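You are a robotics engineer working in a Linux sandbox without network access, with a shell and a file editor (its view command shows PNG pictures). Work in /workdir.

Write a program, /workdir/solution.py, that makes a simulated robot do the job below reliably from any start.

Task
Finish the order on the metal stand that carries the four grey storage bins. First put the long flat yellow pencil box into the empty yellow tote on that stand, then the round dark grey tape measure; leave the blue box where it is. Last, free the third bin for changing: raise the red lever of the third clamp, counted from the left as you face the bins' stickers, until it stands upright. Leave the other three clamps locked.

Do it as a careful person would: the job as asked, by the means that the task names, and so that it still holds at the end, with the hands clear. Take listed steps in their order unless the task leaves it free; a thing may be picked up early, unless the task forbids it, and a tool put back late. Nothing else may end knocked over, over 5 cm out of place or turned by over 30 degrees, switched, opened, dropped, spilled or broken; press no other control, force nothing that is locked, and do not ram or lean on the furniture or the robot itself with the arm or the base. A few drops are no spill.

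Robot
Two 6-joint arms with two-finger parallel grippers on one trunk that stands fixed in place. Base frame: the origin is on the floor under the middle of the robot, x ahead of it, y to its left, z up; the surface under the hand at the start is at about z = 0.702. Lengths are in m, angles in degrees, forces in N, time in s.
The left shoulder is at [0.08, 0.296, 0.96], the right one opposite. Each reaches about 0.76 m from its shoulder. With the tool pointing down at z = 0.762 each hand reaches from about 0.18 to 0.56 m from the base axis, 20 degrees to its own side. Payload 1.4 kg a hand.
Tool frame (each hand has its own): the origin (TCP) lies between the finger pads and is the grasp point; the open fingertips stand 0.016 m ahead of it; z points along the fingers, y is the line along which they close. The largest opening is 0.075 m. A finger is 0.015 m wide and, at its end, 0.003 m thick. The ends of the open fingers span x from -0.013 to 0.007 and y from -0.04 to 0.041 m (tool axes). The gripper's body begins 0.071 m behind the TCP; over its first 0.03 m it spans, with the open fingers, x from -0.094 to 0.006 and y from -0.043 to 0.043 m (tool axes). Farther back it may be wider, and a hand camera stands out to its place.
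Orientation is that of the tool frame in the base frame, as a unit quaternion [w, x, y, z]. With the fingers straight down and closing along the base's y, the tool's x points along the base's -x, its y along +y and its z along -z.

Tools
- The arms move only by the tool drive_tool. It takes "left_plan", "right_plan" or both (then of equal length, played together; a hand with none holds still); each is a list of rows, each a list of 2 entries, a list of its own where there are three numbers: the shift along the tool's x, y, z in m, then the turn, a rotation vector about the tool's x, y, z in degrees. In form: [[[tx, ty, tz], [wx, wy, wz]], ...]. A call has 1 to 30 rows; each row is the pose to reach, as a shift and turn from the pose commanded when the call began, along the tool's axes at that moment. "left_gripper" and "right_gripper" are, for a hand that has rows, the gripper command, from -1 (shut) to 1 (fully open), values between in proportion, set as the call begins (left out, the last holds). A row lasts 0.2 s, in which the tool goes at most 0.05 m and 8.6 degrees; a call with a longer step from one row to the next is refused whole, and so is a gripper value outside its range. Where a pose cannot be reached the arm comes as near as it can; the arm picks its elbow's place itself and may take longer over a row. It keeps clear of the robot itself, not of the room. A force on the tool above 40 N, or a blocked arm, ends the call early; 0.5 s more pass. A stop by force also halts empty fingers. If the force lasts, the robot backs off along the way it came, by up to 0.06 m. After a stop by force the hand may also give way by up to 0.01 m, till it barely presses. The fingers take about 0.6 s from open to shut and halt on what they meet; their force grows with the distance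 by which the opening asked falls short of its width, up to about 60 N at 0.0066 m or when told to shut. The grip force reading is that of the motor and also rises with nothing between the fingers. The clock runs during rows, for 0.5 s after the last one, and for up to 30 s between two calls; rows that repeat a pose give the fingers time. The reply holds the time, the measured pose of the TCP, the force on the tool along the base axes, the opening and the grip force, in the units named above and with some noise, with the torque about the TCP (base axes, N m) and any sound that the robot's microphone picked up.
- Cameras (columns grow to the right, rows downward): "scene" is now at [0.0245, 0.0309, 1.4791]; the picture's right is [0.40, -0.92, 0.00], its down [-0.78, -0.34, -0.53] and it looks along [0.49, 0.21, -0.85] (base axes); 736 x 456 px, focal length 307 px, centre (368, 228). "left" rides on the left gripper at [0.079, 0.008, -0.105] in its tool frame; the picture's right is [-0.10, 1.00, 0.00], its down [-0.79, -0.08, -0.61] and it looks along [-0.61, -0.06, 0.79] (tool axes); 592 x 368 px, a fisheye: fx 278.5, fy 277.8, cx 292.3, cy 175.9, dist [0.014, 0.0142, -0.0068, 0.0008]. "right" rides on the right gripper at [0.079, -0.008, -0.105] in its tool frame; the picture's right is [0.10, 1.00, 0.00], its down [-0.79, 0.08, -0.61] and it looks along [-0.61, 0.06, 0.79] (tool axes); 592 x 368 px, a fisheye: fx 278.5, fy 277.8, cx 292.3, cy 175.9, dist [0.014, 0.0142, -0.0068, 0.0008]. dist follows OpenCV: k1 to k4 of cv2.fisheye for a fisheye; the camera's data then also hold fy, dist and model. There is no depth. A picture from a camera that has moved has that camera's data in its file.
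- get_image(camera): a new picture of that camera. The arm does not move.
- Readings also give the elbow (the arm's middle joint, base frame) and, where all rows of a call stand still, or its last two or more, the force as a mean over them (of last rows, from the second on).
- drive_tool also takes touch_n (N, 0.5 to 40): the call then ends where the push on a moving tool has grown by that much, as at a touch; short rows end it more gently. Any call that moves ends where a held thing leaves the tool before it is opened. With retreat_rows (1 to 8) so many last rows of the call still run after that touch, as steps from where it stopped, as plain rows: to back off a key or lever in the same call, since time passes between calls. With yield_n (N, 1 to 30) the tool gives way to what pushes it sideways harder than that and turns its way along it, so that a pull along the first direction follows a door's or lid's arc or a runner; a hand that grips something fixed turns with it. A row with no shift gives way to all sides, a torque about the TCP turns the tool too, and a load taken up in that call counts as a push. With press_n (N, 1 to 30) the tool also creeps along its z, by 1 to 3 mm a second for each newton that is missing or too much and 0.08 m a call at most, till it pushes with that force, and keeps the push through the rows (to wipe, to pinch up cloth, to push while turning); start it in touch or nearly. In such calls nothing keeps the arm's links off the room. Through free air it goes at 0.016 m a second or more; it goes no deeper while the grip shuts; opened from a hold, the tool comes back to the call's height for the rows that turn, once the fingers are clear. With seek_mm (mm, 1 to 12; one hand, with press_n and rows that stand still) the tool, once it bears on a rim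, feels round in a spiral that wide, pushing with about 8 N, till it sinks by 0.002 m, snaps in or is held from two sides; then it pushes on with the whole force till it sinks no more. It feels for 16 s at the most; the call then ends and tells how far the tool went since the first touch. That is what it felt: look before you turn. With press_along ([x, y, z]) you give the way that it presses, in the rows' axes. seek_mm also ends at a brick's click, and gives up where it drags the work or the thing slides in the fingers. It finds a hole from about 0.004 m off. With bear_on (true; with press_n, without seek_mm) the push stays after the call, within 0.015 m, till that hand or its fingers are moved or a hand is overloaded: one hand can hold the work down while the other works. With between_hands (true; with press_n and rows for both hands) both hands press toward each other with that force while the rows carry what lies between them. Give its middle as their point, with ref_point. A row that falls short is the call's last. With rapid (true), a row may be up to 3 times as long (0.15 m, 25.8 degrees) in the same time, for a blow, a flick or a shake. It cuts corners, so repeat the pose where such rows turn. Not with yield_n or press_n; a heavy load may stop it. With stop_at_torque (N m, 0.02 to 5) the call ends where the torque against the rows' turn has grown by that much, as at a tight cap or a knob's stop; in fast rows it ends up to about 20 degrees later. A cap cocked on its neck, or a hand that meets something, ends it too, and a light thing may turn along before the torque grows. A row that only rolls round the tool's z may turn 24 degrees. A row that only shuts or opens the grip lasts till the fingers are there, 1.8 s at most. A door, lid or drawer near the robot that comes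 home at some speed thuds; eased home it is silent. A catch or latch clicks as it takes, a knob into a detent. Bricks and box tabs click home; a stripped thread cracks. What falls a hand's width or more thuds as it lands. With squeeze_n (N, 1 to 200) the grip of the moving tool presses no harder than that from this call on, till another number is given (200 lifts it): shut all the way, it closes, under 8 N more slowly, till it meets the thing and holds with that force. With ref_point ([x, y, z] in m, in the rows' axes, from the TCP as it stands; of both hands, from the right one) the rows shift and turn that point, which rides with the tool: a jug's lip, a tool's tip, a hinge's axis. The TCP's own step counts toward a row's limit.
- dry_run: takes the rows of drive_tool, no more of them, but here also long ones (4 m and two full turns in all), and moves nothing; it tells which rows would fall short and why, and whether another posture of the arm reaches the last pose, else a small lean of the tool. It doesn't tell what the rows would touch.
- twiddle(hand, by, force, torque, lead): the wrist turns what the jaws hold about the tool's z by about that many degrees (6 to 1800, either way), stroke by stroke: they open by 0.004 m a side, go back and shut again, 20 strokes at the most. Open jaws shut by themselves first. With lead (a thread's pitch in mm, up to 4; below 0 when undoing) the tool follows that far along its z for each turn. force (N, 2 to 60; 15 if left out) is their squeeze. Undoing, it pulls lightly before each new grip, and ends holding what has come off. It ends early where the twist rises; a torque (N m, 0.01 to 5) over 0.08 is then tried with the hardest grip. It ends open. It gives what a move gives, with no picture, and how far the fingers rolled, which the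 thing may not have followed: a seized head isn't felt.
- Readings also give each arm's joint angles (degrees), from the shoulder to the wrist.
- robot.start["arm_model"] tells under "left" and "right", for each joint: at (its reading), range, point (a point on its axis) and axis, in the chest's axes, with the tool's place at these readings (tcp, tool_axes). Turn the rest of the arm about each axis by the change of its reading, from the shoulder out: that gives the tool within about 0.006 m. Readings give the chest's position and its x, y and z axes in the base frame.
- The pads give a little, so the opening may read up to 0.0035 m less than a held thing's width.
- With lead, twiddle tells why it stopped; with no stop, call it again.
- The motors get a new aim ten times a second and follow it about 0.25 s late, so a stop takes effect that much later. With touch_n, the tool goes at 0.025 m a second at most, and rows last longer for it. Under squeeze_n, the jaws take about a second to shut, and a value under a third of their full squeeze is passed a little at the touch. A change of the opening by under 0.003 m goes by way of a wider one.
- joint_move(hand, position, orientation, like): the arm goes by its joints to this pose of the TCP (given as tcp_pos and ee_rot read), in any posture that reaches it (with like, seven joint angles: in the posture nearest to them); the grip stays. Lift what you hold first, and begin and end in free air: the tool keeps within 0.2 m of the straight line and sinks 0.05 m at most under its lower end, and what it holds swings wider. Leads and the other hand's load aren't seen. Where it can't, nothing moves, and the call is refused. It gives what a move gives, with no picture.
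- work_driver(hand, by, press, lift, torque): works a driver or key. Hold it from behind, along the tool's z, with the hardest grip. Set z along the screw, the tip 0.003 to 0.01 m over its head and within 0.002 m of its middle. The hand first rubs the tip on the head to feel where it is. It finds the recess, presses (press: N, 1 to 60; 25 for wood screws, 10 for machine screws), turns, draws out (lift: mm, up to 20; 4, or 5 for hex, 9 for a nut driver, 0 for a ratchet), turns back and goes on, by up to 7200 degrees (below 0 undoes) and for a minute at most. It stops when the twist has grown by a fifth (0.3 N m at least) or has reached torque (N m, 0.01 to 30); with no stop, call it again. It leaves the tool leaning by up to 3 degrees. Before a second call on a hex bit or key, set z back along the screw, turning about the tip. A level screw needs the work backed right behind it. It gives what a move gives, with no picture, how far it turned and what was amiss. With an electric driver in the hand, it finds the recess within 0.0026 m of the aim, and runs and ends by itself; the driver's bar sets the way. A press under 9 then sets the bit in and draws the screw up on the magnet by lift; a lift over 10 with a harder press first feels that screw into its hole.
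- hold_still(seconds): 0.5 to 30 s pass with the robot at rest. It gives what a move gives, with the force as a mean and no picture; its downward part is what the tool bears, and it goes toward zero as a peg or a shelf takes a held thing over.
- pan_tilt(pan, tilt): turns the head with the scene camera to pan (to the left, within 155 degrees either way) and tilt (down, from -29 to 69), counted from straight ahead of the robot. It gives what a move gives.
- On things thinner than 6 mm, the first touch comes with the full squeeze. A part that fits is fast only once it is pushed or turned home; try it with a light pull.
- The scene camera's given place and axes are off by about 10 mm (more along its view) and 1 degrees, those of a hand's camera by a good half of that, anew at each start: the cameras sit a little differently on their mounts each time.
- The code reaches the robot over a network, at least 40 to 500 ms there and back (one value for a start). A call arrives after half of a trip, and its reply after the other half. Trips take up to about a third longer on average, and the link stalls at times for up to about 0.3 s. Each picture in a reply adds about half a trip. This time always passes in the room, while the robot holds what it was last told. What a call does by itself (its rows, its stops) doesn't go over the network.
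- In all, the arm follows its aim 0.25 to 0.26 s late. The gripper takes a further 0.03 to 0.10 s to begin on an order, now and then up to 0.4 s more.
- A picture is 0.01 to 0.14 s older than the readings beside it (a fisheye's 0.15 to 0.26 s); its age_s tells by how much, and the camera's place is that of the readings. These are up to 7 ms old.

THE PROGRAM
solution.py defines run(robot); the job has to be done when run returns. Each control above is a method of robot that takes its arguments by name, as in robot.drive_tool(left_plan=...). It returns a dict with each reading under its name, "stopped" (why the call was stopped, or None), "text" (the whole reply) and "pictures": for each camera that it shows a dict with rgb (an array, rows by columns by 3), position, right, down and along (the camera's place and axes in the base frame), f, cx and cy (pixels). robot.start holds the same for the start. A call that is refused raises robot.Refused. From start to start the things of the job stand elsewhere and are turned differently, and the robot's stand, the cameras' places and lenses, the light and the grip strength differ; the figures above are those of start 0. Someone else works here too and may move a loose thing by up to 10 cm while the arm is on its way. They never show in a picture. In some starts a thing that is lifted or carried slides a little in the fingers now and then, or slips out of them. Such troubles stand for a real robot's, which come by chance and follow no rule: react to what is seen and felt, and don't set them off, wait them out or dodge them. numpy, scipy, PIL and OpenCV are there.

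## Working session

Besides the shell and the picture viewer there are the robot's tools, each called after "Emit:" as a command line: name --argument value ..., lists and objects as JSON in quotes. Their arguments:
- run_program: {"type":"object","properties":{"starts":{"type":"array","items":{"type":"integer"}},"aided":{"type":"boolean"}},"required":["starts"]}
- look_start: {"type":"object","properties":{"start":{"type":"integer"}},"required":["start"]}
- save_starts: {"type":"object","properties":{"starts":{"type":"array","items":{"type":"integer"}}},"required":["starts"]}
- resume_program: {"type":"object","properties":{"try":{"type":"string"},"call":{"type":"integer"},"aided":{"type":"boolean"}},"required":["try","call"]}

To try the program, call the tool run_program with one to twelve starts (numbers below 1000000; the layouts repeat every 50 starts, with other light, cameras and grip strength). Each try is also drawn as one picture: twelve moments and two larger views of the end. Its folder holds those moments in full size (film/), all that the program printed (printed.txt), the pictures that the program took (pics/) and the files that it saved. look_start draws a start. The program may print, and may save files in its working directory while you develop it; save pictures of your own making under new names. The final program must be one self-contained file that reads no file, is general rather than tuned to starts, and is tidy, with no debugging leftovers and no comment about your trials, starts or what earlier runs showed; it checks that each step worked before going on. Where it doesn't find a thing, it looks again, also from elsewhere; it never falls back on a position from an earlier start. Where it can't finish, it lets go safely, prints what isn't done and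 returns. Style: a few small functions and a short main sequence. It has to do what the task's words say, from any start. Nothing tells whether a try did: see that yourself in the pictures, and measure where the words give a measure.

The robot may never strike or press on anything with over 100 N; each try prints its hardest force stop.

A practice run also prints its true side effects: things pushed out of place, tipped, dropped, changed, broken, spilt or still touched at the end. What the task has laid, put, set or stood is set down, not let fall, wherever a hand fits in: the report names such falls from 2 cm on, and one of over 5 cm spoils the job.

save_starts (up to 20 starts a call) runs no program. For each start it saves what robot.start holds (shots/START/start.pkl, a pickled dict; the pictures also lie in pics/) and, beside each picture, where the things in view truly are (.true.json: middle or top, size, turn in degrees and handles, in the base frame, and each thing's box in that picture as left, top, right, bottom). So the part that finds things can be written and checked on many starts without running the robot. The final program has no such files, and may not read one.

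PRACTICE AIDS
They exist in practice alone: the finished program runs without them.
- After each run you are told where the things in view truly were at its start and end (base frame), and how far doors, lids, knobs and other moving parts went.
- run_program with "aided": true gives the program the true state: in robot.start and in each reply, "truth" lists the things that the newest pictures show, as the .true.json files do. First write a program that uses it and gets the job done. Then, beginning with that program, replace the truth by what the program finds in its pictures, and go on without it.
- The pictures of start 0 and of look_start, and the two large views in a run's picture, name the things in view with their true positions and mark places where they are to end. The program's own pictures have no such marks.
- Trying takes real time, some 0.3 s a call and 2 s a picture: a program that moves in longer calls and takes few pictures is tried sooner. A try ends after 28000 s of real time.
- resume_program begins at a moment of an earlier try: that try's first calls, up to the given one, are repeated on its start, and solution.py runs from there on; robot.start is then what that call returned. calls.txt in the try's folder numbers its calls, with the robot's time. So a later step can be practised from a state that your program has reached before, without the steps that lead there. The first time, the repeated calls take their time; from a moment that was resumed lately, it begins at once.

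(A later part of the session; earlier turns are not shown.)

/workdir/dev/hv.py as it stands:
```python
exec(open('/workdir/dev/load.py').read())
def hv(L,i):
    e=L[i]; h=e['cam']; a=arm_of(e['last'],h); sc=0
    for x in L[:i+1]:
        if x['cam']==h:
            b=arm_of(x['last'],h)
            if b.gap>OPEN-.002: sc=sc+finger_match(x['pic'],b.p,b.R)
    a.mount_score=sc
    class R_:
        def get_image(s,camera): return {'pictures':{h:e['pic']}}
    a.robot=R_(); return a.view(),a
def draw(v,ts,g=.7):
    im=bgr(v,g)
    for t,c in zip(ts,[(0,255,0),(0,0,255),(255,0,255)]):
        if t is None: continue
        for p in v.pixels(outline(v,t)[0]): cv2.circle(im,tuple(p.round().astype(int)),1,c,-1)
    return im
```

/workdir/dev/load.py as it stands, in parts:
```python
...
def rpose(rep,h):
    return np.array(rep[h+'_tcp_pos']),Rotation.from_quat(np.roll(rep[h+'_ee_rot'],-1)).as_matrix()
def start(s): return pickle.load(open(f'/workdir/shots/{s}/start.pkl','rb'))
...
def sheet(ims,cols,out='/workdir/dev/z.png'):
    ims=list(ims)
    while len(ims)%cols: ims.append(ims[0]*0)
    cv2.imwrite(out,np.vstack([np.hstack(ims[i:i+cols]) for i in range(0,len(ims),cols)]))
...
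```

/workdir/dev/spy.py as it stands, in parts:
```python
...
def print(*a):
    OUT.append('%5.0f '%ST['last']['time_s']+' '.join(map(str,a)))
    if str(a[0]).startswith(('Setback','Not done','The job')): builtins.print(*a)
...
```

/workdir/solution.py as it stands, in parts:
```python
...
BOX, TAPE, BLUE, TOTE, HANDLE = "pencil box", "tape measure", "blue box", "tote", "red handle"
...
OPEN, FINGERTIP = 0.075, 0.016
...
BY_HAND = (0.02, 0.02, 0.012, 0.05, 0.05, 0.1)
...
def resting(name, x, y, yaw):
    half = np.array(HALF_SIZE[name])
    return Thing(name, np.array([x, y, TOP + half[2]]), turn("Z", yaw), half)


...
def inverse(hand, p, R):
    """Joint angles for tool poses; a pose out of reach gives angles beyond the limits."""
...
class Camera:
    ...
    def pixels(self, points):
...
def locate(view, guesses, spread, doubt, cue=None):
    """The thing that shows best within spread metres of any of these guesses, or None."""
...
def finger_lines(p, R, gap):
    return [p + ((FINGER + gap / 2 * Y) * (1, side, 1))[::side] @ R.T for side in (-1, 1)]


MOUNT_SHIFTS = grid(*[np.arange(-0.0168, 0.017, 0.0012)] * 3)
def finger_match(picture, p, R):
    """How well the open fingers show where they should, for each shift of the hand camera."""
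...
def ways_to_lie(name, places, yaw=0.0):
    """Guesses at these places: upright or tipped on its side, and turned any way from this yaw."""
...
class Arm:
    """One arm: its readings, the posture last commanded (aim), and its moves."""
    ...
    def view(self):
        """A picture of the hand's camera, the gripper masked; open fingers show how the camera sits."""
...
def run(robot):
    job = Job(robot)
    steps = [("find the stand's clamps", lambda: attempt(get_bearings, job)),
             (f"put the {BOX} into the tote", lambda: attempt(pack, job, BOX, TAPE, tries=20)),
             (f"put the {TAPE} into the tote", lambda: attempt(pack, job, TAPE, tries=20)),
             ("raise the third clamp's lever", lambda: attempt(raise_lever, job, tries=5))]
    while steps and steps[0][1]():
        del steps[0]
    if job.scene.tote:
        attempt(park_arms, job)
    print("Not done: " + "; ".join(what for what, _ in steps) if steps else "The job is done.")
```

View /workdir/runs/032_start41/film.png

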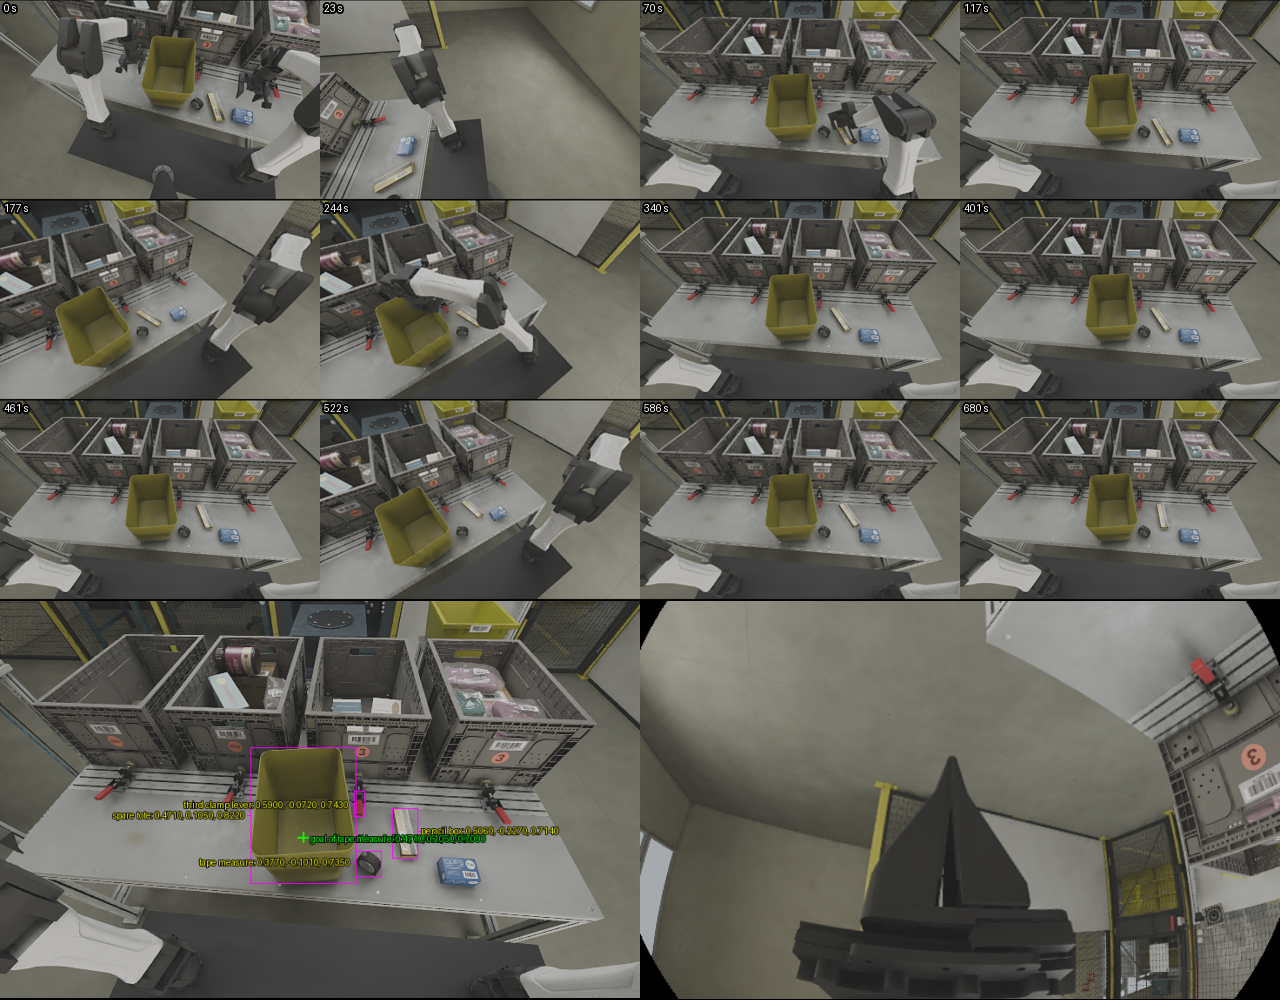

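View /workdir/runs/032_start44/film.png

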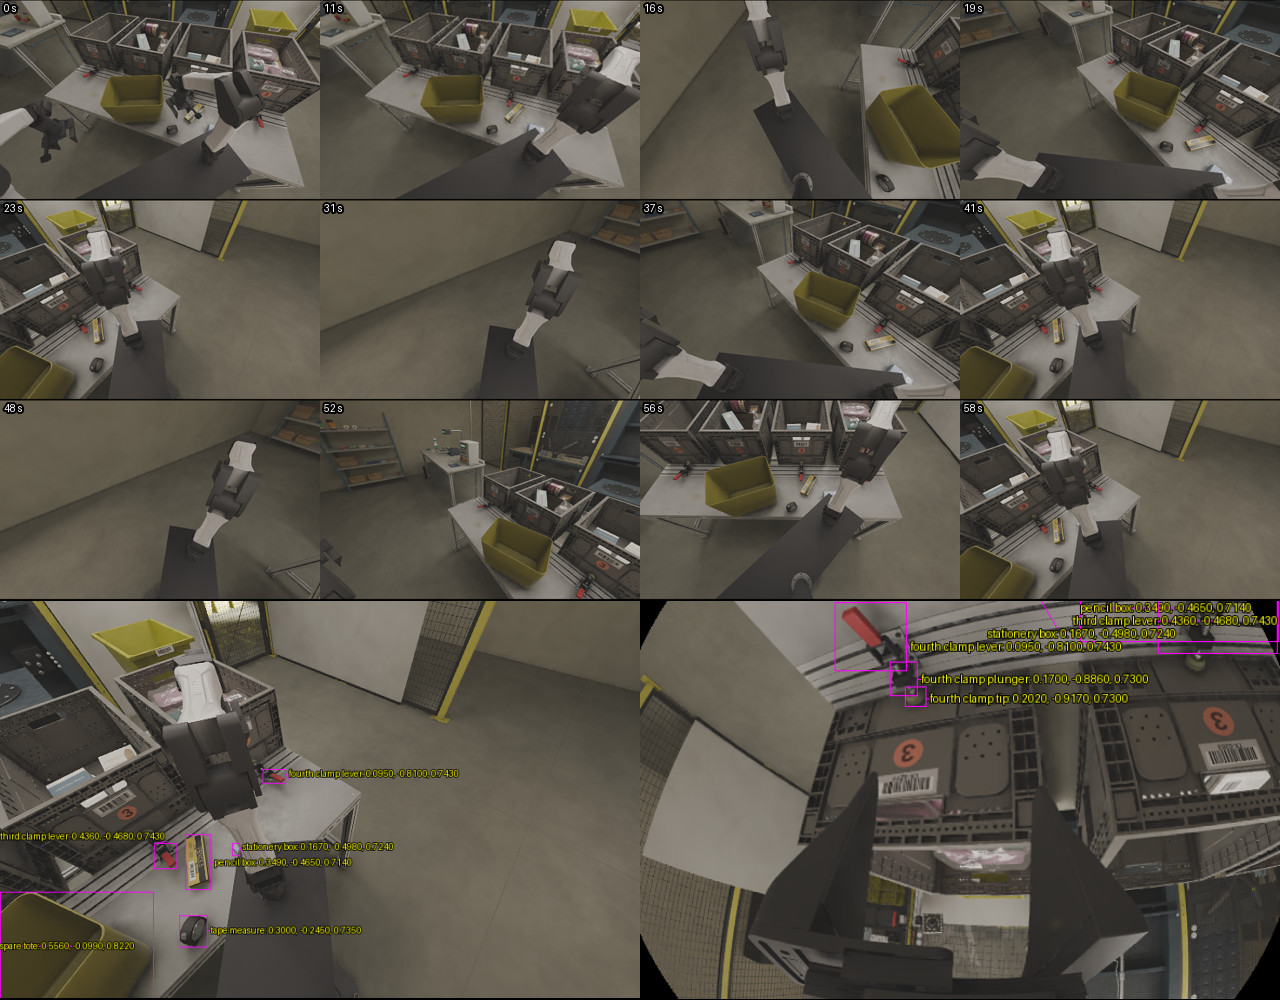

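```bash
cd /workdir; cp solution.py dev/solution_032.py; ls runs/032_start41/pics | head -40; ls runs/032_start41/pics | wc -l; ls shots | tr '\n' ' '; cat dev/spy.py; cat runs/032_start41/pics/$(ls runs/032_start41/pics | grep right.json | head -2 | tail -1)
```

```text
000_left.json
000_left.png
000_right.json
000_right.png
000_scene.json
000_scene.png
008_scene.json
008_scene.png
010_scene.json
010_scene.png
012_scene.json
012_scene.png
014_scene.json
014_scene.png
016_scene.json
016_scene.png
018_scene.json
018_scene.png
020_scene.json
020_scene.png
024_right.json
024_right.png
026_right.json
026_right.png
041_scene.json
041_scene.png
045_right.json
045_right.png
049_right.json
049_right.png
065_scene.json
065_scene.png
069_right.json
069_right.png
072_right.json
072_right.png
088_scene.json
088_scene.png
092_right.json
092_right.png
140
0 1 10 11 12 13 14 15 16 17 18 19 2 20 21 22 23 24 25 26 27 28 29 3 4 5 6 7 8 9 

import pickle,time,traceback,builtins
OUT=[]; LOG=[]; ST={'T':{},'last':None,'tag':''}
def print(*a):
    OUT.append('%5.0f '%ST['last']['time_s']+' '.join(map(str,a)))
    if str(a[0]).startswith(('Setback','Not done','The job')): builtins.print(*a)
np.set_printoptions(precision=3,suppress=True,linewidth=170)
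TN={BOX:BOX,TAPE:TAPE,BLUE:'stationery box',TOTE:'spare tote'}
class Spy:
    def __init__(s,r): s.r=r; s.start=r.start; s.Refused=r.Refused; ST['last']=r.start; s.see(r.start)
    def see(s,rep):
        for t in rep.get('truth',[]): ST['T'][t['name']]=t
    def __getattr__(s,n):
        def f(**k):
            rep=getattr(s.r,n)(**k); s.see(rep)
            if 'left_tcp_pos' in rep: ST['last']=rep
            ex=[l for l in rep['text'].split('\n') if not l.startswith(('left_','right_','chest','head','time_s','taken')) and 'joints allow' not in l and not l.startswith('stops so far')]
            if ex and n in('drive_tool','joint_move'): print('   !',ex)
            if n=='drive_tool':
                h=[a for a in k if a.endswith('plan')][0][:-5]; F=np.array(rep[h+'_ft_force'])
                if norm(F)>22: print('   force',F,[x.name for x in traceback.extract_stack()][-6:-2])
            if n=='get_image':
                tag='/'.join(x.name for x in traceback.extract_stack() if x.name in('get_bearings','survey','tote_stays','extra','pick','set_down','raise_lever','look_at','look_in_tote','calibrate','lever_is_up'))
                LOG.append(dict(tag=tag+' '+ST['tag'],cam=k['camera'],pic=rep['pictures'][k['camera']],T=dict(ST['T']),last={a:b for a,b in ST['last'].items() if a not in('pictures','truth')}))
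            return rep
        return f
_locate=locate
_fit=fit
def fit(view,*a):
    t=_fit(view,*a); view.share=max(view.share,t.share); return t
def locate(view,guesses,*a,**k):
    view.share=0; t=_locate(view,guesses,*a,**k)
    if guesses:
        n=guesses[0].name; tr=ST['T'].get(TN.get(n)); o=f'  #{len(LOG)-1} {LOG[-1]["cam"][0]} {n[:4]} {view.share:.2f}'; odd=t is None
        if t is not None and tr:
            d=(t.p-tr['centre'])*1000; dy=(np.degrees(t.yaw)-tr['yaw']+90)%180-90; odd=norm(d)>9 or abs(dy)>7
            o+=f' d{d.round()} {dy:.0f}'+'*'*int(t.tipped)+f' true {tr["centre"]} {tr["yaw"]} {tr["tilt"]}'
        elif t is not None: o+=f' at {t.p} {np.degrees(t.yaw):.0f} up {-t.R[2,0]:.2f}'+'*'*int(t.tipped)
        if odd or view.bend is not None: print(o+(' NONE' if t is None else ''))
    return t
_plan=plan_move
def plan_move(*a):
    t0=time.process_time(); m=_plan(*a); ST['tag']=m.thing.name
    print('MOVE',m.thing.name,m.hand,'cost %.1f'%m.cost,'shift',m.grip_p[0,0],'lean %.0f bank %.0f'%(np.degrees(np.arcsin(m.grip_R[0,0,2])),np.degrees(m.origin[4])),'from',m.origin[:2],'to',m.goal[:3],'TOTE' if a[1].in_tote(m.goal) else '','%.0fs'%(time.process_time()-t0)); return m
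_jaws=Arm.jaws
def jaws(s,g):
    _jaws(s,g)
    if g==0: print('  gap',s.gap,'z %.3f'%s.p[2],'lag',((s.p-forward(s.hand,s.aim)[0])*1000).round())
Arm.jaws=jaws
_settle=Arm.settle
def settle(s,goal,*a):
    tr=[]; _d=s.drive; t=forward(s.hand,goal)[0]
    def d(*x): _d(*x); e=(s.p-t)*1000; tr.append('%.0f/%.0f'%(e@np.cross(Z,np.cross(s.R[:,1],Z)),e[2]))
    s.drive=d
    try: return _settle(s,goal,*a)
    finally: del s.drive; print('     settle',traceback.extract_stack()[-2].name,*tr)
Arm.settle=settle
_heave=Arm.heave
def heave(s):
    tr=[]; _d=s.drive; pv=np.array(ST['T']['third clamp lever']['pivot'])
    def d(*x): tr.append(((s.p+FINGERTIP*s.R[:,2]-pv)*1000).round()); _d(*x)
    s.drive=d
    try: return _heave(s)
    finally: del s.drive; print('  heave',*tr,((s.p+FINGERTIP*s.R[:,2]-pv)*1000).round())
Arm.heave=heave
_anchor=Arm.anchor
def anchor(s):
    t=forward(s.hand,s.aim)[0]; a=s.p-t; _anchor(s); print('     anchor',(a*1000).round(),((s.p-t)*1000).round())
Arm.anchor=anchor
_sh=sight_handle
def sight_handle(arm,pivot):
    h,a=_sh(arm,pivot); print('  HANDLE',h and ((h.p-handle_at(pivot,a).p)*1000).round(),'%.0f'%np.degrees(a),'true',ST['T']['third clamp lever']['now']); return h,a
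_ts=tote_stays
def tote_stays(job):
    r=_ts(job)
    for a in job.arms.values():
        if a.load:
            tr=ST['T'][TN[a.load.name]]; print('     load',((tr['centre']-a.p)@a.R*1000-a.load.p*1000).round(),'tilt',tr['tilt'])
    return r
_run=run
def run(real):
    try: _run(Spy(real))
    finally: open('out.txt','w').write('\n'.join(OUT)+'\n'); pickle.dump(LOG,open('log.pkl','wb'))
_pp=plan_push
def plan_push(t,s):
    t0=time.process_time(); h,p=_pp(t,s); print('PUSH',h,t.p,*forward(h,p)[0],forward(h,p)[1][0,:,2],'%.1fs'%(time.process_time()-t0)); return h,p
_run1=run
def run(real):
    for c in ('left','right','scene'):
        if c not in real.start.setdefault('pictures',{}):
            r=real.get_image(camera=c); real.start['pictures'][c]=r['pictures'][c]; real.start['truth']=real.start.get('truth',[])+r['truth']
    _run1(real)
{"position": [0.2934, -0.2746, 0.8417], "right": [-0.4683, 0.8821, -0.0518], "down": [0.34, 0.234, 0.9108], "along": [0.8155, 0.4089, -0.4095], "f": 278.5, "cx": 292.3, "cy": 175.9, "fy": 277.8, "dist": [0.014, 0.0142, -0.0068, 0.0008], "model": "fisheye", "age_s": 0.23}
```

```bash
cd /workdir; cat src/[a-e]_*.py dev/spy.py | sed 's/tries=20/tries=6/' > solution.py; python - <<'EOF'
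import cv2,numpy as np
ims=[cv2.imread(f'/workdir/runs/032_start41/pics/{n}_right.png') for n in ('024','026','045','049','069','072')]
cv2.imwrite('/workdir/dev/z.png',np.vstack([np.hstack(ims[i:i+2]) for i in (0,2,4)]))
EOF
```

```text
(no output)
```

Emit:
run_program --starts '[41,46]' --aided true

```text
start 41: the program ran to its end; ended at 185 s after 116 calls; force stops 0; side effects: none; picture: runs/033_start41/film.png
truly, at the start (base frame, m): pencil box middle [0.397, -0.218, 0.714], turned -156.0 degrees; spare tote middle [0.471, 0.105, 0.822], turned -81.0 degrees; tape measure middle [0.377, -0.101, 0.735], turned 58.0 degrees; third clamp lever middle [0.59, -0.072, 0.743], turned to -0.0 degrees (shut 0.0, open 100.0); stationery box middle [0.372, -0.37, 0.724], turned -90.0 degrees; second clamp lever middle [0.59, 0.404, 0.743], turned to -0.0 degrees (shut 0.0, open 100.0); fourth clamp lever middle [0.59, -0.556, 0.743], turned to -0.0 degrees (shut 0.0, open 100.0); second clamp plunger middle [0.697, 0.404, 0.73], slid to 0.0004 (shut -0.001, open 0.024); second clamp tip middle [0.741, 0.404, 0.73], slid to 0.002 (shut 0.0, open 0.005); third clamp plunger middle [0.697, -0.072, 0.73], slid to 0.0004 (shut -0.001, open 0.024); fourth clamp plunger middle [0.697, -0.556, 0.73], slid to 0.0004 (shut -0.001, open 0.024); third clamp tip middle [0.741, -0.072, 0.73], slid to 0.002 (shut 0.0, open 0.005)
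truly, at the end (base frame, m): pencil box middle [0.493, 0.09, 0.718], turned -155.0 degrees; spare tote middle [0.471, 0.105, 0.822], turned -81.0 degrees; tape measure middle [0.387, 0.137, 0.739], turned 160.0 degrees; third clamp lever middle [0.673, -0.072, 0.787], turned to 99.2 degrees (shut 0.0, open 100.0)
truly, parts that move: third clamp lever turns from 0 (shut) to 100 (open) degrees: -0 at the start, -0 to 99.2 on the way, 99.2 at the end; second clamp lever turns from 0 (shut) to 100 (open) degrees: -0 at the start, -0 to -0 on the way, -0 at the end; fourth clamp lever turns from 0 (shut) to 100 (open) degrees: -0 at the start, -0 to -0 on the way, -0 at the end; second clamp plunger slides from -1 (shut) to 24 (open) mm: 0.4 at the start, 0.4 to 0.4 on the way, 0.4 at the end; second clamp tip slides from 0 (shut) to 5 (open) mm: 2 at the start, 2 to 2 on the way, 2 at the end; third clamp plunger slides from -1 (shut) to 24 (open) mm: 0.4 at the start, 0.3 to 21.7 on the way, 21.7 at the end; fourth clamp plunger slides from -1 (shut) to 24 (open) mm: 0.4 at the start, 0.4 to 0.4 on the way, 0.4 at the end; third clamp tip slides from 0 (shut) to 5 (open) mm: 2 at the start, -0 to 2.1 on the way, -0 at the end
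The job is done.

start 46: the program ran to its end; ended at 226 s after 129 calls; force stops 0; side effects: none; picture: runs/033_start46/film.png
truly, at the start (base frame, m): pencil box middle [0.383, -0.164, 0.714], turned 6.0 degrees; spare tote middle [0.501, 0.243, 0.822], turned -109.0 degrees; tape measure middle [0.31, 0.021, 0.735], turned 168.0 degrees; third clamp lever middle [0.59, -0.072, 0.743], turned to -0.0 degrees (shut 0.0, open 100.0); stationery box middle [0.42, -0.333, 0.724], turned -90.0 degrees; fourth clamp lever middle [0.59, -0.556, 0.743], turned to -0.0 degrees (shut 0.0, open 100.0); third clamp plunger middle [0.697, -0.072, 0.73], slid to 0.0004 (shut -0.001, open 0.024); fourth clamp plunger middle [0.697, -0.556, 0.73], slid to 0.0004 (shut -0.001, open 0.024); third clamp tip middle [0.741, -0.072, 0.73], slid to 0.002 (shut 0.0, open 0.005)
truly, at the end (base frame, m): pencil box middle [0.524, 0.217, 0.718], turned -6.0 degrees; spare tote middle [0.501, 0.243, 0.822], turned -109.0 degrees; tape measure middle [0.443, 0.292, 0.739], turned 143.0 degrees; third clamp lever middle [0.673, -0.072, 0.787], turned to 99.3 degrees (shut 0.0, open 100.0)
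truly, parts that move: third clamp lever turns from 0 (shut) to 100 (open) degrees: -0 at the start, -0 to 99.3 on the way, 99.3 at the end; fourth clamp lever turns from 0 (shut) to 100 (open) degrees: -0 at the start, -0 to -0 on the way, -0 at the end; third clamp plunger slides from -1 (shut) to 24 (open) mm: 0.4 at the start, 0.4 to 21.8 on the way, 21.8 at the end; fourth clamp plunger slides from -1 (shut) to 24 (open) mm: 0.4 at the start, 0.4 to 0.4 on the way, 0.4 at the end; third clamp tip slides from 0 (shut) to 5 (open) mm: 2 at the start, -0 to 2.1 on the way, -0 at the end
Setback: the fingers did not get round the pencil box
The job is done.
```

View /workdir/dev/z.png

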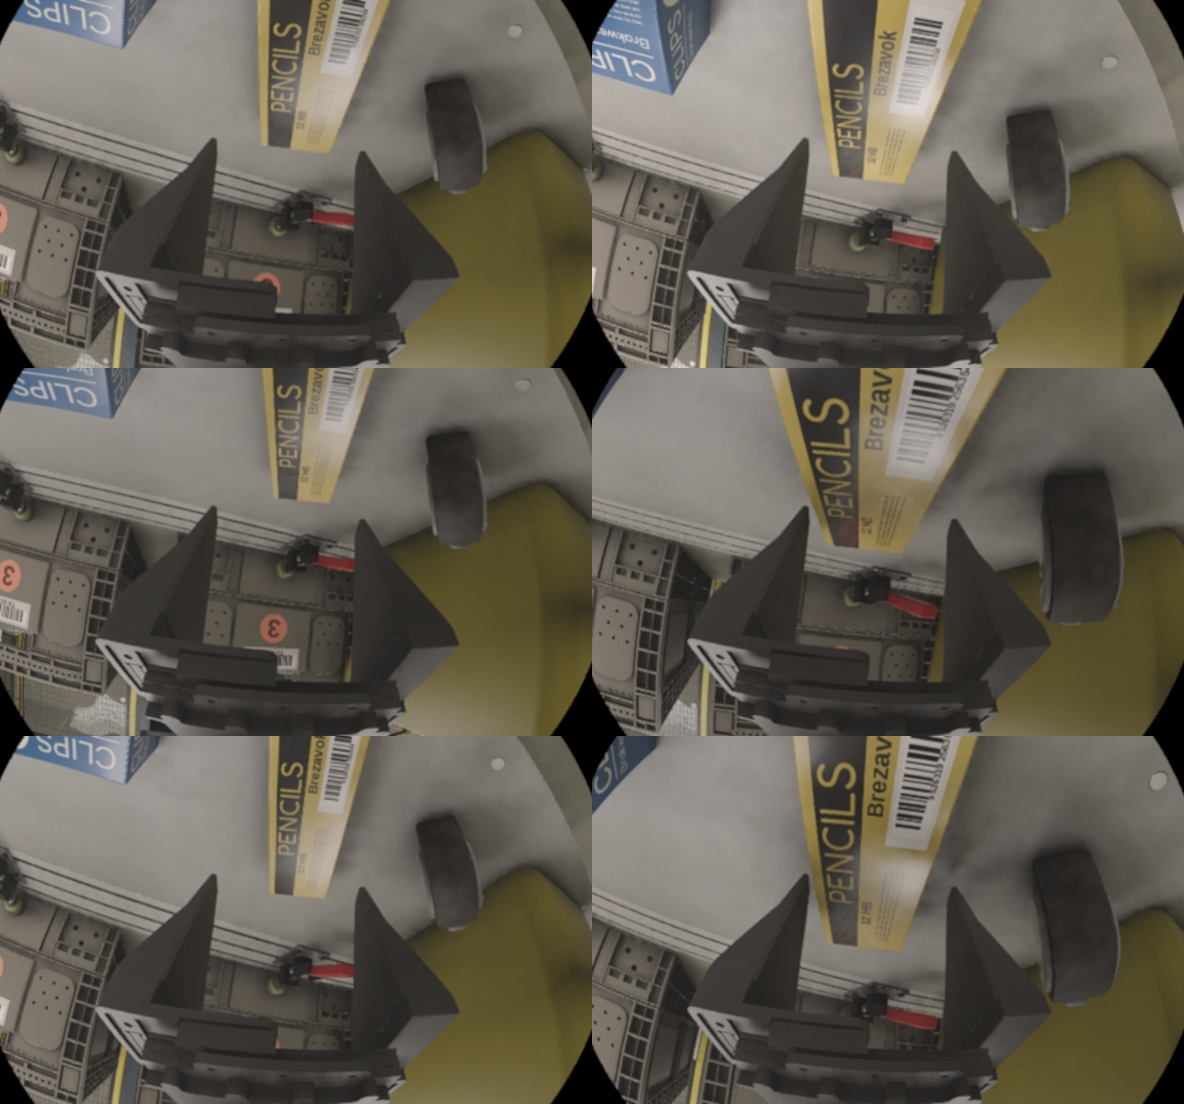

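Emit:
save_starts --starts '[30,31,32,33,34,35,36,37,38,39,40,41,42,43,44,45,46,47,48,49]'

```text
shots/30: start.pkl, pics/000_scene.true.json, pics/000_right.true.json, pics/000_left.true.json
shots/31: start.pkl, pics/000_scene.true.json, pics/000_right.true.json, pics/000_left.true.json
shots/32: start.pkl, pics/000_scene.true.json, pics/000_right.true.json, pics/000_left.true.json
shots/33: start.pkl, pics/000_scene.true.json, pics/000_right.true.json, pics/000_left.true.json
shots/34: start.pkl, pics/000_scene.true.json, pics/000_right.true.json, pics/000_left.true.json
shots/35: start.pkl, pics/000_scene.true.json, pics/000_right.true.json, pics/000_left.true.json
shots/36: start.pkl, pics/000_scene.true.json, pics/000_right.true.json, pics/000_left.true.json
shots/37: start.pkl, pics/000_scene.true.json, pics/000_right.true.json, pics/000_left.true.json
shots/38: start.pkl, pics/000_scene.true.json, pics/000_right.true.json, pics/000_left.true.json
shots/39: start.pkl, pics/000_scene.true.json, pics/000_right.true.json, pics/000_left.true.json
shots/40: start.pkl, pics/000_scene.true.json, pics/000_right.true.json, pics/000_left.true.json
shots/41: start.pkl, pics/000_scene.true.json, pics/000_right.true.json, pics/000_left.true.json
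shots/42: start.pkl, pics/000_scene.true.json, pics/000_right.true.json, pics/000_left.true.json
shots/43: start.pkl, pics/000_scene.true.json, pics/000_right.true.json, pics/000_left.true.json
shots/44: start.pkl, pics/000_scene.true.json, pics/000_right.true.json, pics/000_left.true.json
shots/45: start.pkl, pics/000_scene.true.json, pics/000_right.true.json, pics/000_left.true.json
shots/46: start.pkl, pics/000_scene.true.json, pics/000_right.true.json, pics/000_left.true.json
shots/47: start.pkl, pics/000_scene.true.json, pics/000_right.true.json, pics/000_left.true.json
shots/48: start.pkl, pics/000_scene.true.json, pics/000_right.true.json, pics/000_left.true.json
shots/49: start.pkl, pics/000_scene.true.json, pics/000_right.true.json, pics/000_left.true.json
```

```bash
cd /workdir; cp dev/solution_032.py solution.py; head -40 runs/033_start41/out.txt; echo; head -60 runs/033_start46/out.txt; cat > dev/raw.py <<'EOF'
exec(open('/workdir/dev/hv.py').read())
import os
def rawpic(f):
    d=json.load(open(f[:-4]+'.json')); d={k:np.array(v) if isinstance(v,list) else v for k,v in d.items()}
    d['rgb']=cv2.imread(f)[...,::-1].copy(); return d
_s0=start(0)
def tool_of(pic,h):
    p0,R0=rpose(_s0,h); c0=_s0['pictures'][h]; ax=lambda c:np.stack([c['right'],c['down'],c['along']],1)
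    R=ax(pic)@ax(c0).T@R0; R=Rotation.from_matrix(R).as_matrix()
    return pic['position']-R@R0.T@(c0['position']-p0),R
def rawarm(pic,h,score,gap=OPEN):
    a=Arm.__new__(Arm); a.hand=h; a.load=None; a.p,a.R=tool_of(pic,h); a.gap=gap; a.mount_score=score; a.q=inverse(h,a.p,a.R)
    class R_:
        def get_image(s,camera): return {'pictures':{h:pic}}
    a.robot=R_(); return a
EOF
cat > /tmp/e.py <<'EOF'
exec(open('/workdir/dev/raw.py').read())
d='/workdir/runs/032_start41/pics/'
p=rawpic(d+'000_right.png'); sc=finger_match(p,*tool_of(p,'right')); print(MOUNT_SHIFTS[sc.argmax()]*1000)
t=resting(BOX,.397,-.218,np.radians(24)); ims=[]
for k,n in enumerate(('024','026','045','049','069','072')):
    a=rawarm(rawpic(d+n+'_right.png'),'right',sc); v=a.view(); sc=a.mount_score
    seen=locate(v,ways_to_lie(BOX,[t.p],t.yaw),.045,BY_HAND) if k%2==0 else locate(v,[seen],.015,BY_HAND)
    print(n,MOUNT_SHIFTS[sc.argmax()]*1000,seen.p,np.degrees(seen.yaw),seen.R[2],seen.share,'in tool',(seen.p-a.p)@a.R*1000,'q',np.degrees(a.q).round())
    im=draw(v,[seen])
    for l in finger_lines(a.p,a.R,OPEN): cv2.polylines(im,[v.pixels(l).round().astype(np.int32)],False,(0,0,255))
    ims.append(im)
sheet(ims,2)
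EOF
python /tmp/e.py
```

```text
    6      anchor [ 2. -1. -2.] [ 1. -1. -2.]
   12      anchor [ 0.  2. -1.] [-0.  0. -2.]
   26 MOVE pencil box right cost 2.3 shift 0.0 lean 28 bank 0 from [ 0.399 -0.22 ] to [0.495 0.092 0.707] TOTE 2s
   36   #7 r penc 0.68 d[-7.  3. -2.] -1 true [0.397, -0.218, 0.714] -156.0 0
   39      settle pick 2/0
   39   #8 r penc 0.72 d[-1.  4. -4.] -1 true [0.397, -0.218, 0.714] -156.0 0
   43      settle pick 2/-2 1/-0 -0/0 -0/0
   44      settle pick -1/3
   46   gap 0.0583 z 0.719 lag [0. 1. 4.]
   49      load [ 3.  1. -2.] tilt 2
   55      load [3. 1. 0.] tilt 18
   62      settle set_down 2/3 -0/-5 0/-2
   71   #11 r penc 0.64 d[ 1.  4. -1.] -1 true [0.493, 0.09, 0.718] -155.0 0
   82      anchor [ 2. -2. -2.] [ 1. -2. -2.]
   88 MOVE tape measure left cost 4.3 shift 0.0 lean -21 bank 0 from [ 0.377 -0.101] to [0.387 0.137 0.707] TOTE 1s
  100   #16 l tape 0.83 d[-1.  2.  1.] -4 true [0.377, -0.101, 0.735] 58.0 1
  104      settle pick -4/-10 -0/-2
  104   #17 l tape 0.87 d[ 2. -1.  2.] -3 true [0.377, -0.101, 0.735] 58.0 1
  109      settle pick 7/16 -3/-5 -2/-4 0/-4
  112      settle pick 5/12 -0/-0
  114   gap 0.0323 z 0.735 lag [ 0. -2. -0.]
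  117      load [ 3. -0. -4.] tilt 3
  124      load [ 6. -3. -5.] tilt 33
  129      settle set_down 0/-0
  138   #20 l tape 0.78 d[-4.  1.  5.] -1 true [0.387, 0.137, 0.739] 160.0 1
  145      anchor [-2. -1. -1.] [-1. -0. -1.]
  156   gap 0.0 z 1.045 lag [ 0. -1. -1.]
  162   #25 r red  0.96 at [ 0.572 -0.068  0.747] -0 up 0.20
  162   HANDLE [-1.  4.  0.] -0 true -0.0
  167      settle raise_lever -1/-3 1/0 1/-0 -0/-3
  172   heave [-78.  10.  32.]
  177   #26 r red  0.77 at [ 0.652 -0.075  0.801] 10 up 0.79
  177   HANDLE [-0. -4. -9.] 78 true 99.2
  185      anchor [ 2. -0. -4.] [ 2. -0. -4.]
  185 The job is done.

    6      anchor [ 1.  2. -1.] [ 1.  1. -1.]
   11      anchor [ 1.  0. -1.] [ 1.  0. -1.]
   27 MOVE pencil box left cost 2.4 shift 0.0 lean 21 bank -5 from [ 0.384 -0.166] to [0.515 0.218 0.707] TOTE 4s
   42   #7 l penc 0.71 d[ -4. -11.   4.] 2 true [0.383, -0.164, 0.714] 6.0 0
   45      settle pick 1/-2
   45   #8 l penc 0.74 d[ -2. -10.   3.] 2 true [0.383, -0.164, 0.714] 6.0 0
   50      settle pick 1/-4 -2/-1 6/-11 -0/0
   55      settle pick -7/25 -6/23 -6/22 -6/22
   58 Setback: the fingers did not get round the pencil box
   68      anchor [ 1.  1. -1.] [ 1.  1. -1.]
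   69 MOVE pencil box left cost 2.9 shift 0.0 lean 28 bank -5 from [ 0.384 -0.166] to [0.515 0.218 0.707] TOTE 4s
   85   #10 l penc 0.69 d[ -7. -11.   5.] 2 true [0.383, -0.164, 0.714] 6.0 0
   88      settle pick 0/1
   88   #11 l penc 0.73 d[ -4. -10.   1.] 2 true [0.383, -0.164, 0.714] 6.0 0
   93      settle pick 0/-1 -1/-3 2/-7 3/-4
   96      settle pick -5/18 -2/1
   98   gap 0.0587 z 0.725 lag [ 2. -3. 10.]
  101      load [-3.  5.  7.] tilt 2
  107      load [ 5. -0.  9.] tilt 5
  112      settle set_down 0/1
  121   #14 l penc 0.68 d[ 9. -3.  3.] 1 true [0.524, 0.217, 0.718] -6.0 0
  129      anchor [3. 2. 1.] [1. 2. 0.]
  136 MOVE tape measure left cost 0.7 shift 0.0 lean -21 bank 0 from [0.309 0.021] to [0.436 0.294 0.707] TOTE 1s
  146   #19 l tape 0.77 d[-7. -6.  0.] 2 true [0.31, 0.021, 0.735] 168.0 1
  148      settle pick -0/1
  148   #20 l tape 0.80 d[-7. -5.  0.] 3 true [0.31, 0.021, 0.735] 168.0 1
  150      settle pick -0/-1
  152      settle pick -0/0
  154   gap 0.0323 z 0.739 lag [ 1. -2.  3.]
  157      load [-6.  5. -2.] tilt 1
  163      load [-2. -0. -5.] tilt 24
  169      settle set_down -0/-3 1/-2
  178   #23 l tape 0.74 d[-3.  1. -2.] 3 true [0.443, 0.292, 0.739] 143.0 1
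  185      anchor [ 1.  2. -3.] [ 1.  1. -3.]
  197   gap 0.0 z 1.046 lag [ 0.  1. -1.]
  204   #28 r red  0.96 at [ 0.571 -0.073  0.756] -1 up 0.21
  204   HANDLE [-3. -1.  1.] 5 true -0.0
  207      settle raise_lever 2/-1 0/0
  212   heave [-76.   7.  53.]
  218   #29 r red  0.92 at [ 0.679 -0.073  0.811] 179 up 0.93
  218   HANDLE [ 2. -2.  6.] 98 true 99.3
  226      anchor [ 3. -0. -5.] [ 2. -0. -4.]
  226 The job is done.
[ 2.4 -1.2 -0. ]
024 [ 2.4 -0.  -1.2] [ 0.393 -0.214  0.712] 23.558948412820865 [-0.005  0.004  1.   ] 0.6747802 in tool [38.952  9.857 63.743] q [ 12.  20. 133.  -0.   5. -10.]
026 [ 2.4 -0.  -1.2] [ 0.396 -0.215  0.71 ] 23.456905305825526 [-0.009  0.01   1.   ] 0.7087848 in tool [21.878 -2.662 40.794] q [ 13.  25. 135.  -8.   5.  -9.]
045 [ 2.4 -0.  -1.2] [ 0.431 -0.191  0.69 ] 24.28846289399429 [0.    0.004 1.   ] 0.7090155 in tool [ 24.167  13.244 104.544] q [ 12.  17. 141. -12.   5.  -7.]
049 [ 2.4 -0.  -1.2] [ 0.433 -0.196  0.7  ] 24.096704423927132 [-0.011  0.011  1.   ] 0.6984917 in tool [20.268 -5.836 24.919] q [ 15.  35. 131. -21.   6.  -8.]
069 [ 2.4 -0.  -1.2] [ 0.421 -0.195  0.686] 23.654002004553114 [ 0.027 -0.006  1.   ] 0.7411711 in tool [ 12.169  13.604 106.333] q [ 13.  22. 125.  11.   3.  -9.]
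072 [ 2.4 -0.  -1.2] [ 0.427 -0.198  0.695] 23.88702243328327 [-0.004  0.001  1.   ] 0.72211635 in tool [11.593 -5.434 28.893] q [ 16.  38. 118.   2.   3.  -8.]
```

View /workdir/dev/z.png

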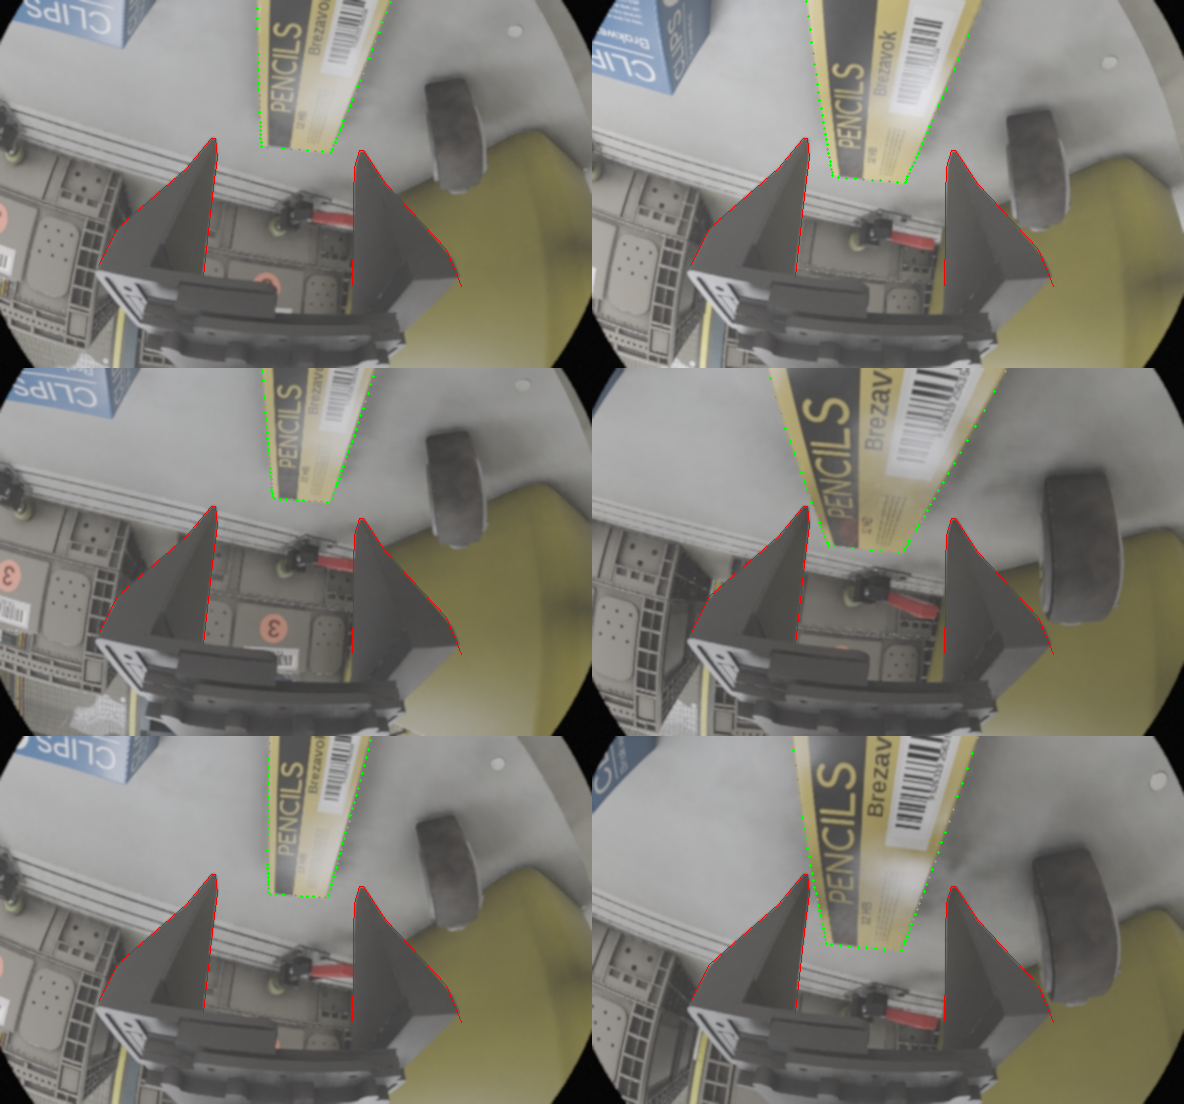

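```bash
cd /workdir; sed -n 20,42p runs/032_start41/calls.txt; sed -n 20,42p runs/033_start41/calls.txt; grep -h " gap 0.0[4-6]" runs/*/out.txt | awk '{print $3}' | sort | uniq -c
```

```text
20 34.7 s drive_tool
21 34.8 s get_image
22 37.6 s drive_tool
23 37.7 s get_image
24 39.0 s drive_tool
25 39.9 s drive_tool
26 40.8 s drive_tool
27 41.7 s drive_tool
28 43.4 s drive_tool
29 45.2 s drive_tool
30 46.7 s drive_tool
31 48.6 s drive_tool
32 53.5 s drive_tool
33 54.3 s joint_move
34 55.5 s pan_tilt
35 55.7 s get_image
36 59.6 s drive_tool
37 64.4 s drive_tool
38 64.6 s get_image
39 67.7 s drive_tool
40 68.5 s drive_tool
41 69.4 s drive_tool
42 69.6 s get_image
20 35.6 s drive_tool
21 35.8 s get_image
22 38.6 s drive_tool
23 38.7 s get_image
24 40.0 s drive_tool
25 40.9 s drive_tool
26 41.8 s drive_tool
27 42.7 s drive_tool
28 44.2 s drive_tool
29 46.0 s drive_tool
30 47.8 s drive_tool
31 49.0 s pan_tilt
32 49.2 s get_image
33 53.9 s drive_tool
34 55.1 s pan_tilt
35 55.2 s get_image
36 58.4 s drive_tool
37 60.1 s drive_tool
38 61.0 s drive_tool
39 62.0 s drive_tool
40 62.9 s drive_tool
41 63.8 s drive_tool
42 64.7 s drive_tool
      1 0.0576
      1 0.0578
      1 0.0579
      3 0.058
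      4 0.0581
      4 0.0582
     15 0.0583
     13 0.0584
     10 0.0585
     12 0.0586
      9 0.0587
      9 0.0588
      4 0.0589
      4 0.059
      2 0.0591
      1 0.0592
      1 0.0594
      1 0.0595
      1 0.0596
      3 0.0599
      2 0.0601
      1 0.0602
      2 0.0604
      1 0.0605
      1 0.0606
      4 0.0607
      2 0.0608
      2 0.0609
      1 0.0612
      2 0.0617
      1 0.0668
      1 0.067
```

```bash
cd /workdir; cat > solution.py <<'EOF'
def show(tag,r):
    ex=[l for l in r['text'].split('\n') if not l.startswith(('left_','right_','chest','head','time_s','taken'))]
    print(tag,r['right_tcp_pos'],r['right_ft_force'],r['right_finger_gap'],r['right_grip_force'],ex)
def run(robot):
    show('start',robot.start)
    if robot.start['right_finger_gap']<.07: return
    for n in (10,15,20,25,30,35,40,45,50,55,60):
        r=robot.drive_tool(right_plan=[[[0,0,0],[0,0,0]]]*3,right_gripper=-1,squeeze_n=n); show(n,r)
        if r['right_finger_gap']<.054: break
EOF
```

```text
(no output)
```

Emit:
resume_program --try "032_start41" --call 29

```text
start 41: the program ran to its end; ended at 45 s after 0 calls; force stops 0; side effects: pencil box broken; pencil box is still touched; picture: runs/035_start41/film.png
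truly, at the start (base frame, m): pencil box middle [0.397, -0.218, 0.714], turned -156.0 degrees; spare tote middle [0.471, 0.105, 0.822], turned -81.0 degrees; tape measure middle [0.377, -0.101, 0.735], turned 58.0 degrees; third clamp lever middle [0.59, -0.072, 0.743], turned to -0.0 degrees (shut 0.0, open 100.0); stationery box middle [0.372, -0.37, 0.724], turned -90.0 degrees; second clamp lever middle [0.59, 0.404, 0.743], turned to -0.0 degrees (shut 0.0, open 100.0); fourth clamp lever middle [0.59, -0.556, 0.743], turned to -0.0 degrees (shut 0.0, open 100.0); second clamp plunger middle [0.697, 0.404, 0.73], slid to 0.0004 (shut -0.001, open 0.024); second clamp tip middle [0.741, 0.404, 0.73], slid to 0.002 (shut 0.0, open 0.005); third clamp plunger middle [0.697, -0.072, 0.73], slid to 0.0004 (shut -0.001, open 0.024); fourth clamp plunger middle [0.697, -0.556, 0.73], slid to 0.0004 (shut -0.001, open 0.024); third clamp tip middle [0.741, -0.072, 0.73], slid to 0.002 (shut 0.0, open 0.005)
truly, at the end (base frame, m): pencil box middle [0.396, -0.214, 0.715], turned -155.0 degrees; spare tote middle [0.471, 0.105, 0.822], turned -81.0 degrees; tape measure middle [0.377, -0.101, 0.735], turned 58.0 degrees; third clamp lever middle [0.59, -0.072, 0.743], turned to -0.0 degrees (shut 0.0, open 100.0); stationery box middle [0.372, -0.37, 0.724], turned -90.0 degrees; third clamp plunger middle [0.697, -0.072, 0.73], slid to 0.0004 (shut -0.001, open 0.024); third clamp tip middle [0.741, -0.072, 0.73], slid to 0.002 (shut 0.0, open 0.005); fourth clamp lever middle [0.59, -0.556, 0.743], turned to -0.0 degrees (shut 0.0, open 100.0)
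truly, parts that move: third clamp lever turns from 0 (shut) to 100 (open) degrees: -0 at the start, -0 to -0 on the way, -0 at the end; second clamp lever turns from 0 (shut) to 100 (open) degrees: -0 at the start, -0 to -0 on the way, -0 at the end; fourth clamp lever turns from 0 (shut) to 100 (open) degrees: -0 at the start, -0 to -0 on the way, -0 at the end; second clamp plunger slides from -1 (shut) to 24 (open) mm: 0.4 at the start, 0.4 to 0.4 on the way, 0.4 at the end; second clamp tip slides from 0 (shut) to 5 (open) mm: 2 at the start, 2 to 2 on the way, 2 at the end; third clamp plunger slides from -1 (shut) to 24 (open) mm: 0.4 at the start, 0.4 to 0.4 on the way, 0.4 at the end; fourth clamp plunger slides from -1 (shut) to 24 (open) mm: 0.4 at the start, 0.4 to 0.4 on the way, 0.4 at the end; third clamp tip slides from 0 (shut) to 5 (open) mm: 2 at the start, 2 to 2 on the way, 2 at the end
start [0.3984, -0.2128, 0.7182] [-2.5, 0.0, 4.0] 0.0475 38.0 ["right joints allow a turn about the tool's z of: [130.0, -110.0]", 'heard: crack']
```

Emit:
resume_program --try "032_start41" --call 28

```text
start 41: the program ran to its end; ended at 57 s after 10 calls; force stops 0; side effects: pencil box broken; pencil box is still touched; picture: runs/036_start41/film.png
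truly, at the start (base frame, m): pencil box middle [0.397, -0.218, 0.714], turned -156.0 degrees; spare tote middle [0.471, 0.105, 0.822], turned -81.0 degrees; tape measure middle [0.377, -0.101, 0.735], turned 58.0 degrees; third clamp lever middle [0.59, -0.072, 0.743], turned to -0.0 degrees (shut 0.0, open 100.0); stationery box middle [0.372, -0.37, 0.724], turned -90.0 degrees; second clamp lever middle [0.59, 0.404, 0.743], turned to -0.0 degrees (shut 0.0, open 100.0); fourth clamp lever middle [0.59, -0.556, 0.743], turned to -0.0 degrees (shut 0.0, open 100.0); second clamp plunger middle [0.697, 0.404, 0.73], slid to 0.0004 (shut -0.001, open 0.024); second clamp tip middle [0.741, 0.404, 0.73], slid to 0.002 (shut 0.0, open 0.005); third clamp plunger middle [0.697, -0.072, 0.73], slid to 0.0004 (shut -0.001, open 0.024); fourth clamp plunger middle [0.697, -0.556, 0.73], slid to 0.0004 (shut -0.001, open 0.024); third clamp tip middle [0.741, -0.072, 0.73], slid to 0.002 (shut 0.0, open 0.005)
truly, at the end (base frame, m): pencil box middle [0.396, -0.215, 0.715], turned -156.0 degrees; spare tote middle [0.471, 0.105, 0.822], turned -81.0 degrees; tape measure middle [0.377, -0.101, 0.735], turned 58.0 degrees; third clamp lever middle [0.59, -0.072, 0.743], turned to -0.0 degrees (shut 0.0, open 100.0); stationery box middle [0.372, -0.37, 0.724], turned -90.0 degrees; third clamp plunger middle [0.697, -0.072, 0.73], slid to 0.0004 (shut -0.001, open 0.024); third clamp tip middle [0.741, -0.072, 0.73], slid to 0.002 (shut 0.0, open 0.005); fourth clamp lever middle [0.59, -0.556, 0.743], turned to -0.0 degrees (shut 0.0, open 100.0)
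truly, parts that move: third clamp lever turns from 0 (shut) to 100 (open) degrees: -0 at the start, -0 to -0 on the way, -0 at the end; second clamp lever turns from 0 (shut) to 100 (open) degrees: -0 at the start, -0 to -0 on the way, -0 at the end; fourth clamp lever turns from 0 (shut) to 100 (open) degrees: -0 at the start, -0 to -0 on the way, -0 at the end; second clamp plunger slides from -1 (shut) to 24 (open) mm: 0.4 at the start, 0.4 to 0.4 on the way, 0.4 at the end; second clamp tip slides from 0 (shut) to 5 (open) mm: 2 at the start, 2 to 2 on the way, 2 at the end; third clamp plunger slides from -1 (shut) to 24 (open) mm: 0.4 at the start, 0.4 to 0.4 on the way, 0.4 at the end; fourth clamp plunger slides from -1 (shut) to 24 (open) mm: 0.4 at the start, 0.4 to 0.4 on the way, 0.4 at the end; third clamp tip slides from 0 (shut) to 5 (open) mm: 2 at the start, 2 to 2 on the way, 2 at the end
start [0.398, -0.2141, 0.7182] [-1.3, -0.1, 5.6] 0.0749 0.0 ["right joints allow a turn about the tool's z of: [130.0, -110.0]"]
10 [0.3981, -0.2134, 0.7179] [-0.3, 0.6, 4.1] 0.0593 12.7 ["right joints allow a turn about the tool's z of: [130.0, -110.0]"]
15 [0.3982, -0.2134, 0.7179] [-1.5, 0.5, 4.5] 0.0593 12.1 ["right joints allow a turn about the tool's z of: [130.0, -110.0]"]
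20 [0.3981, -0.2132, 0.718] [-0.1, -0.6, 2.8] 0.0591 16.2 ["right joints allow a turn about the tool's z of: [130.0, -110.0]"]
25 [0.3981, -0.213, 0.7179] [-0.9, -0.8, 3.9] 0.0589 21.5 ["right joints allow a turn about the tool's z of: [130.0, -110.0]"]
30 [0.3981, -0.2129, 0.718] [-0.4, -0.6, 3.0] 0.0585 27.9 ["right joints allow a turn about the tool's z of: [130.0, -110.0]"]
35 [0.3981, -0.2129, 0.7179] [0.0, -1.2, 5.2] 0.0583 33.9 ["right joints allow a turn about the tool's z of: [130.0, -110.0]"]
40 [0.3981, -0.2129, 0.7179] [-0.9, -1.5, 4.9] 0.0583 33.4 ["right joints allow a turn about the tool's z of: [130.0, -110.0]"]
45 [0.3982, -0.2129, 0.7179] [-0.2, -0.4, 4.7] 0.0583 33.4 ["right joints allow a turn about the tool's z of: [130.0, -110.0]"]
50 [0.3982, -0.2129, 0.718] [0.4, -0.1, 3.3] 0.0571 39.2 ["right joints allow a turn about the tool's z of: [130.0, -110.0]"]
55 [0.3983, -0.2129, 0.7179] [0.1, -0.9, 3.7] 0.0531 49.3 ["right joints allow a turn about the tool's z of: [130.0, -110.0]", 'heard: crack']
```

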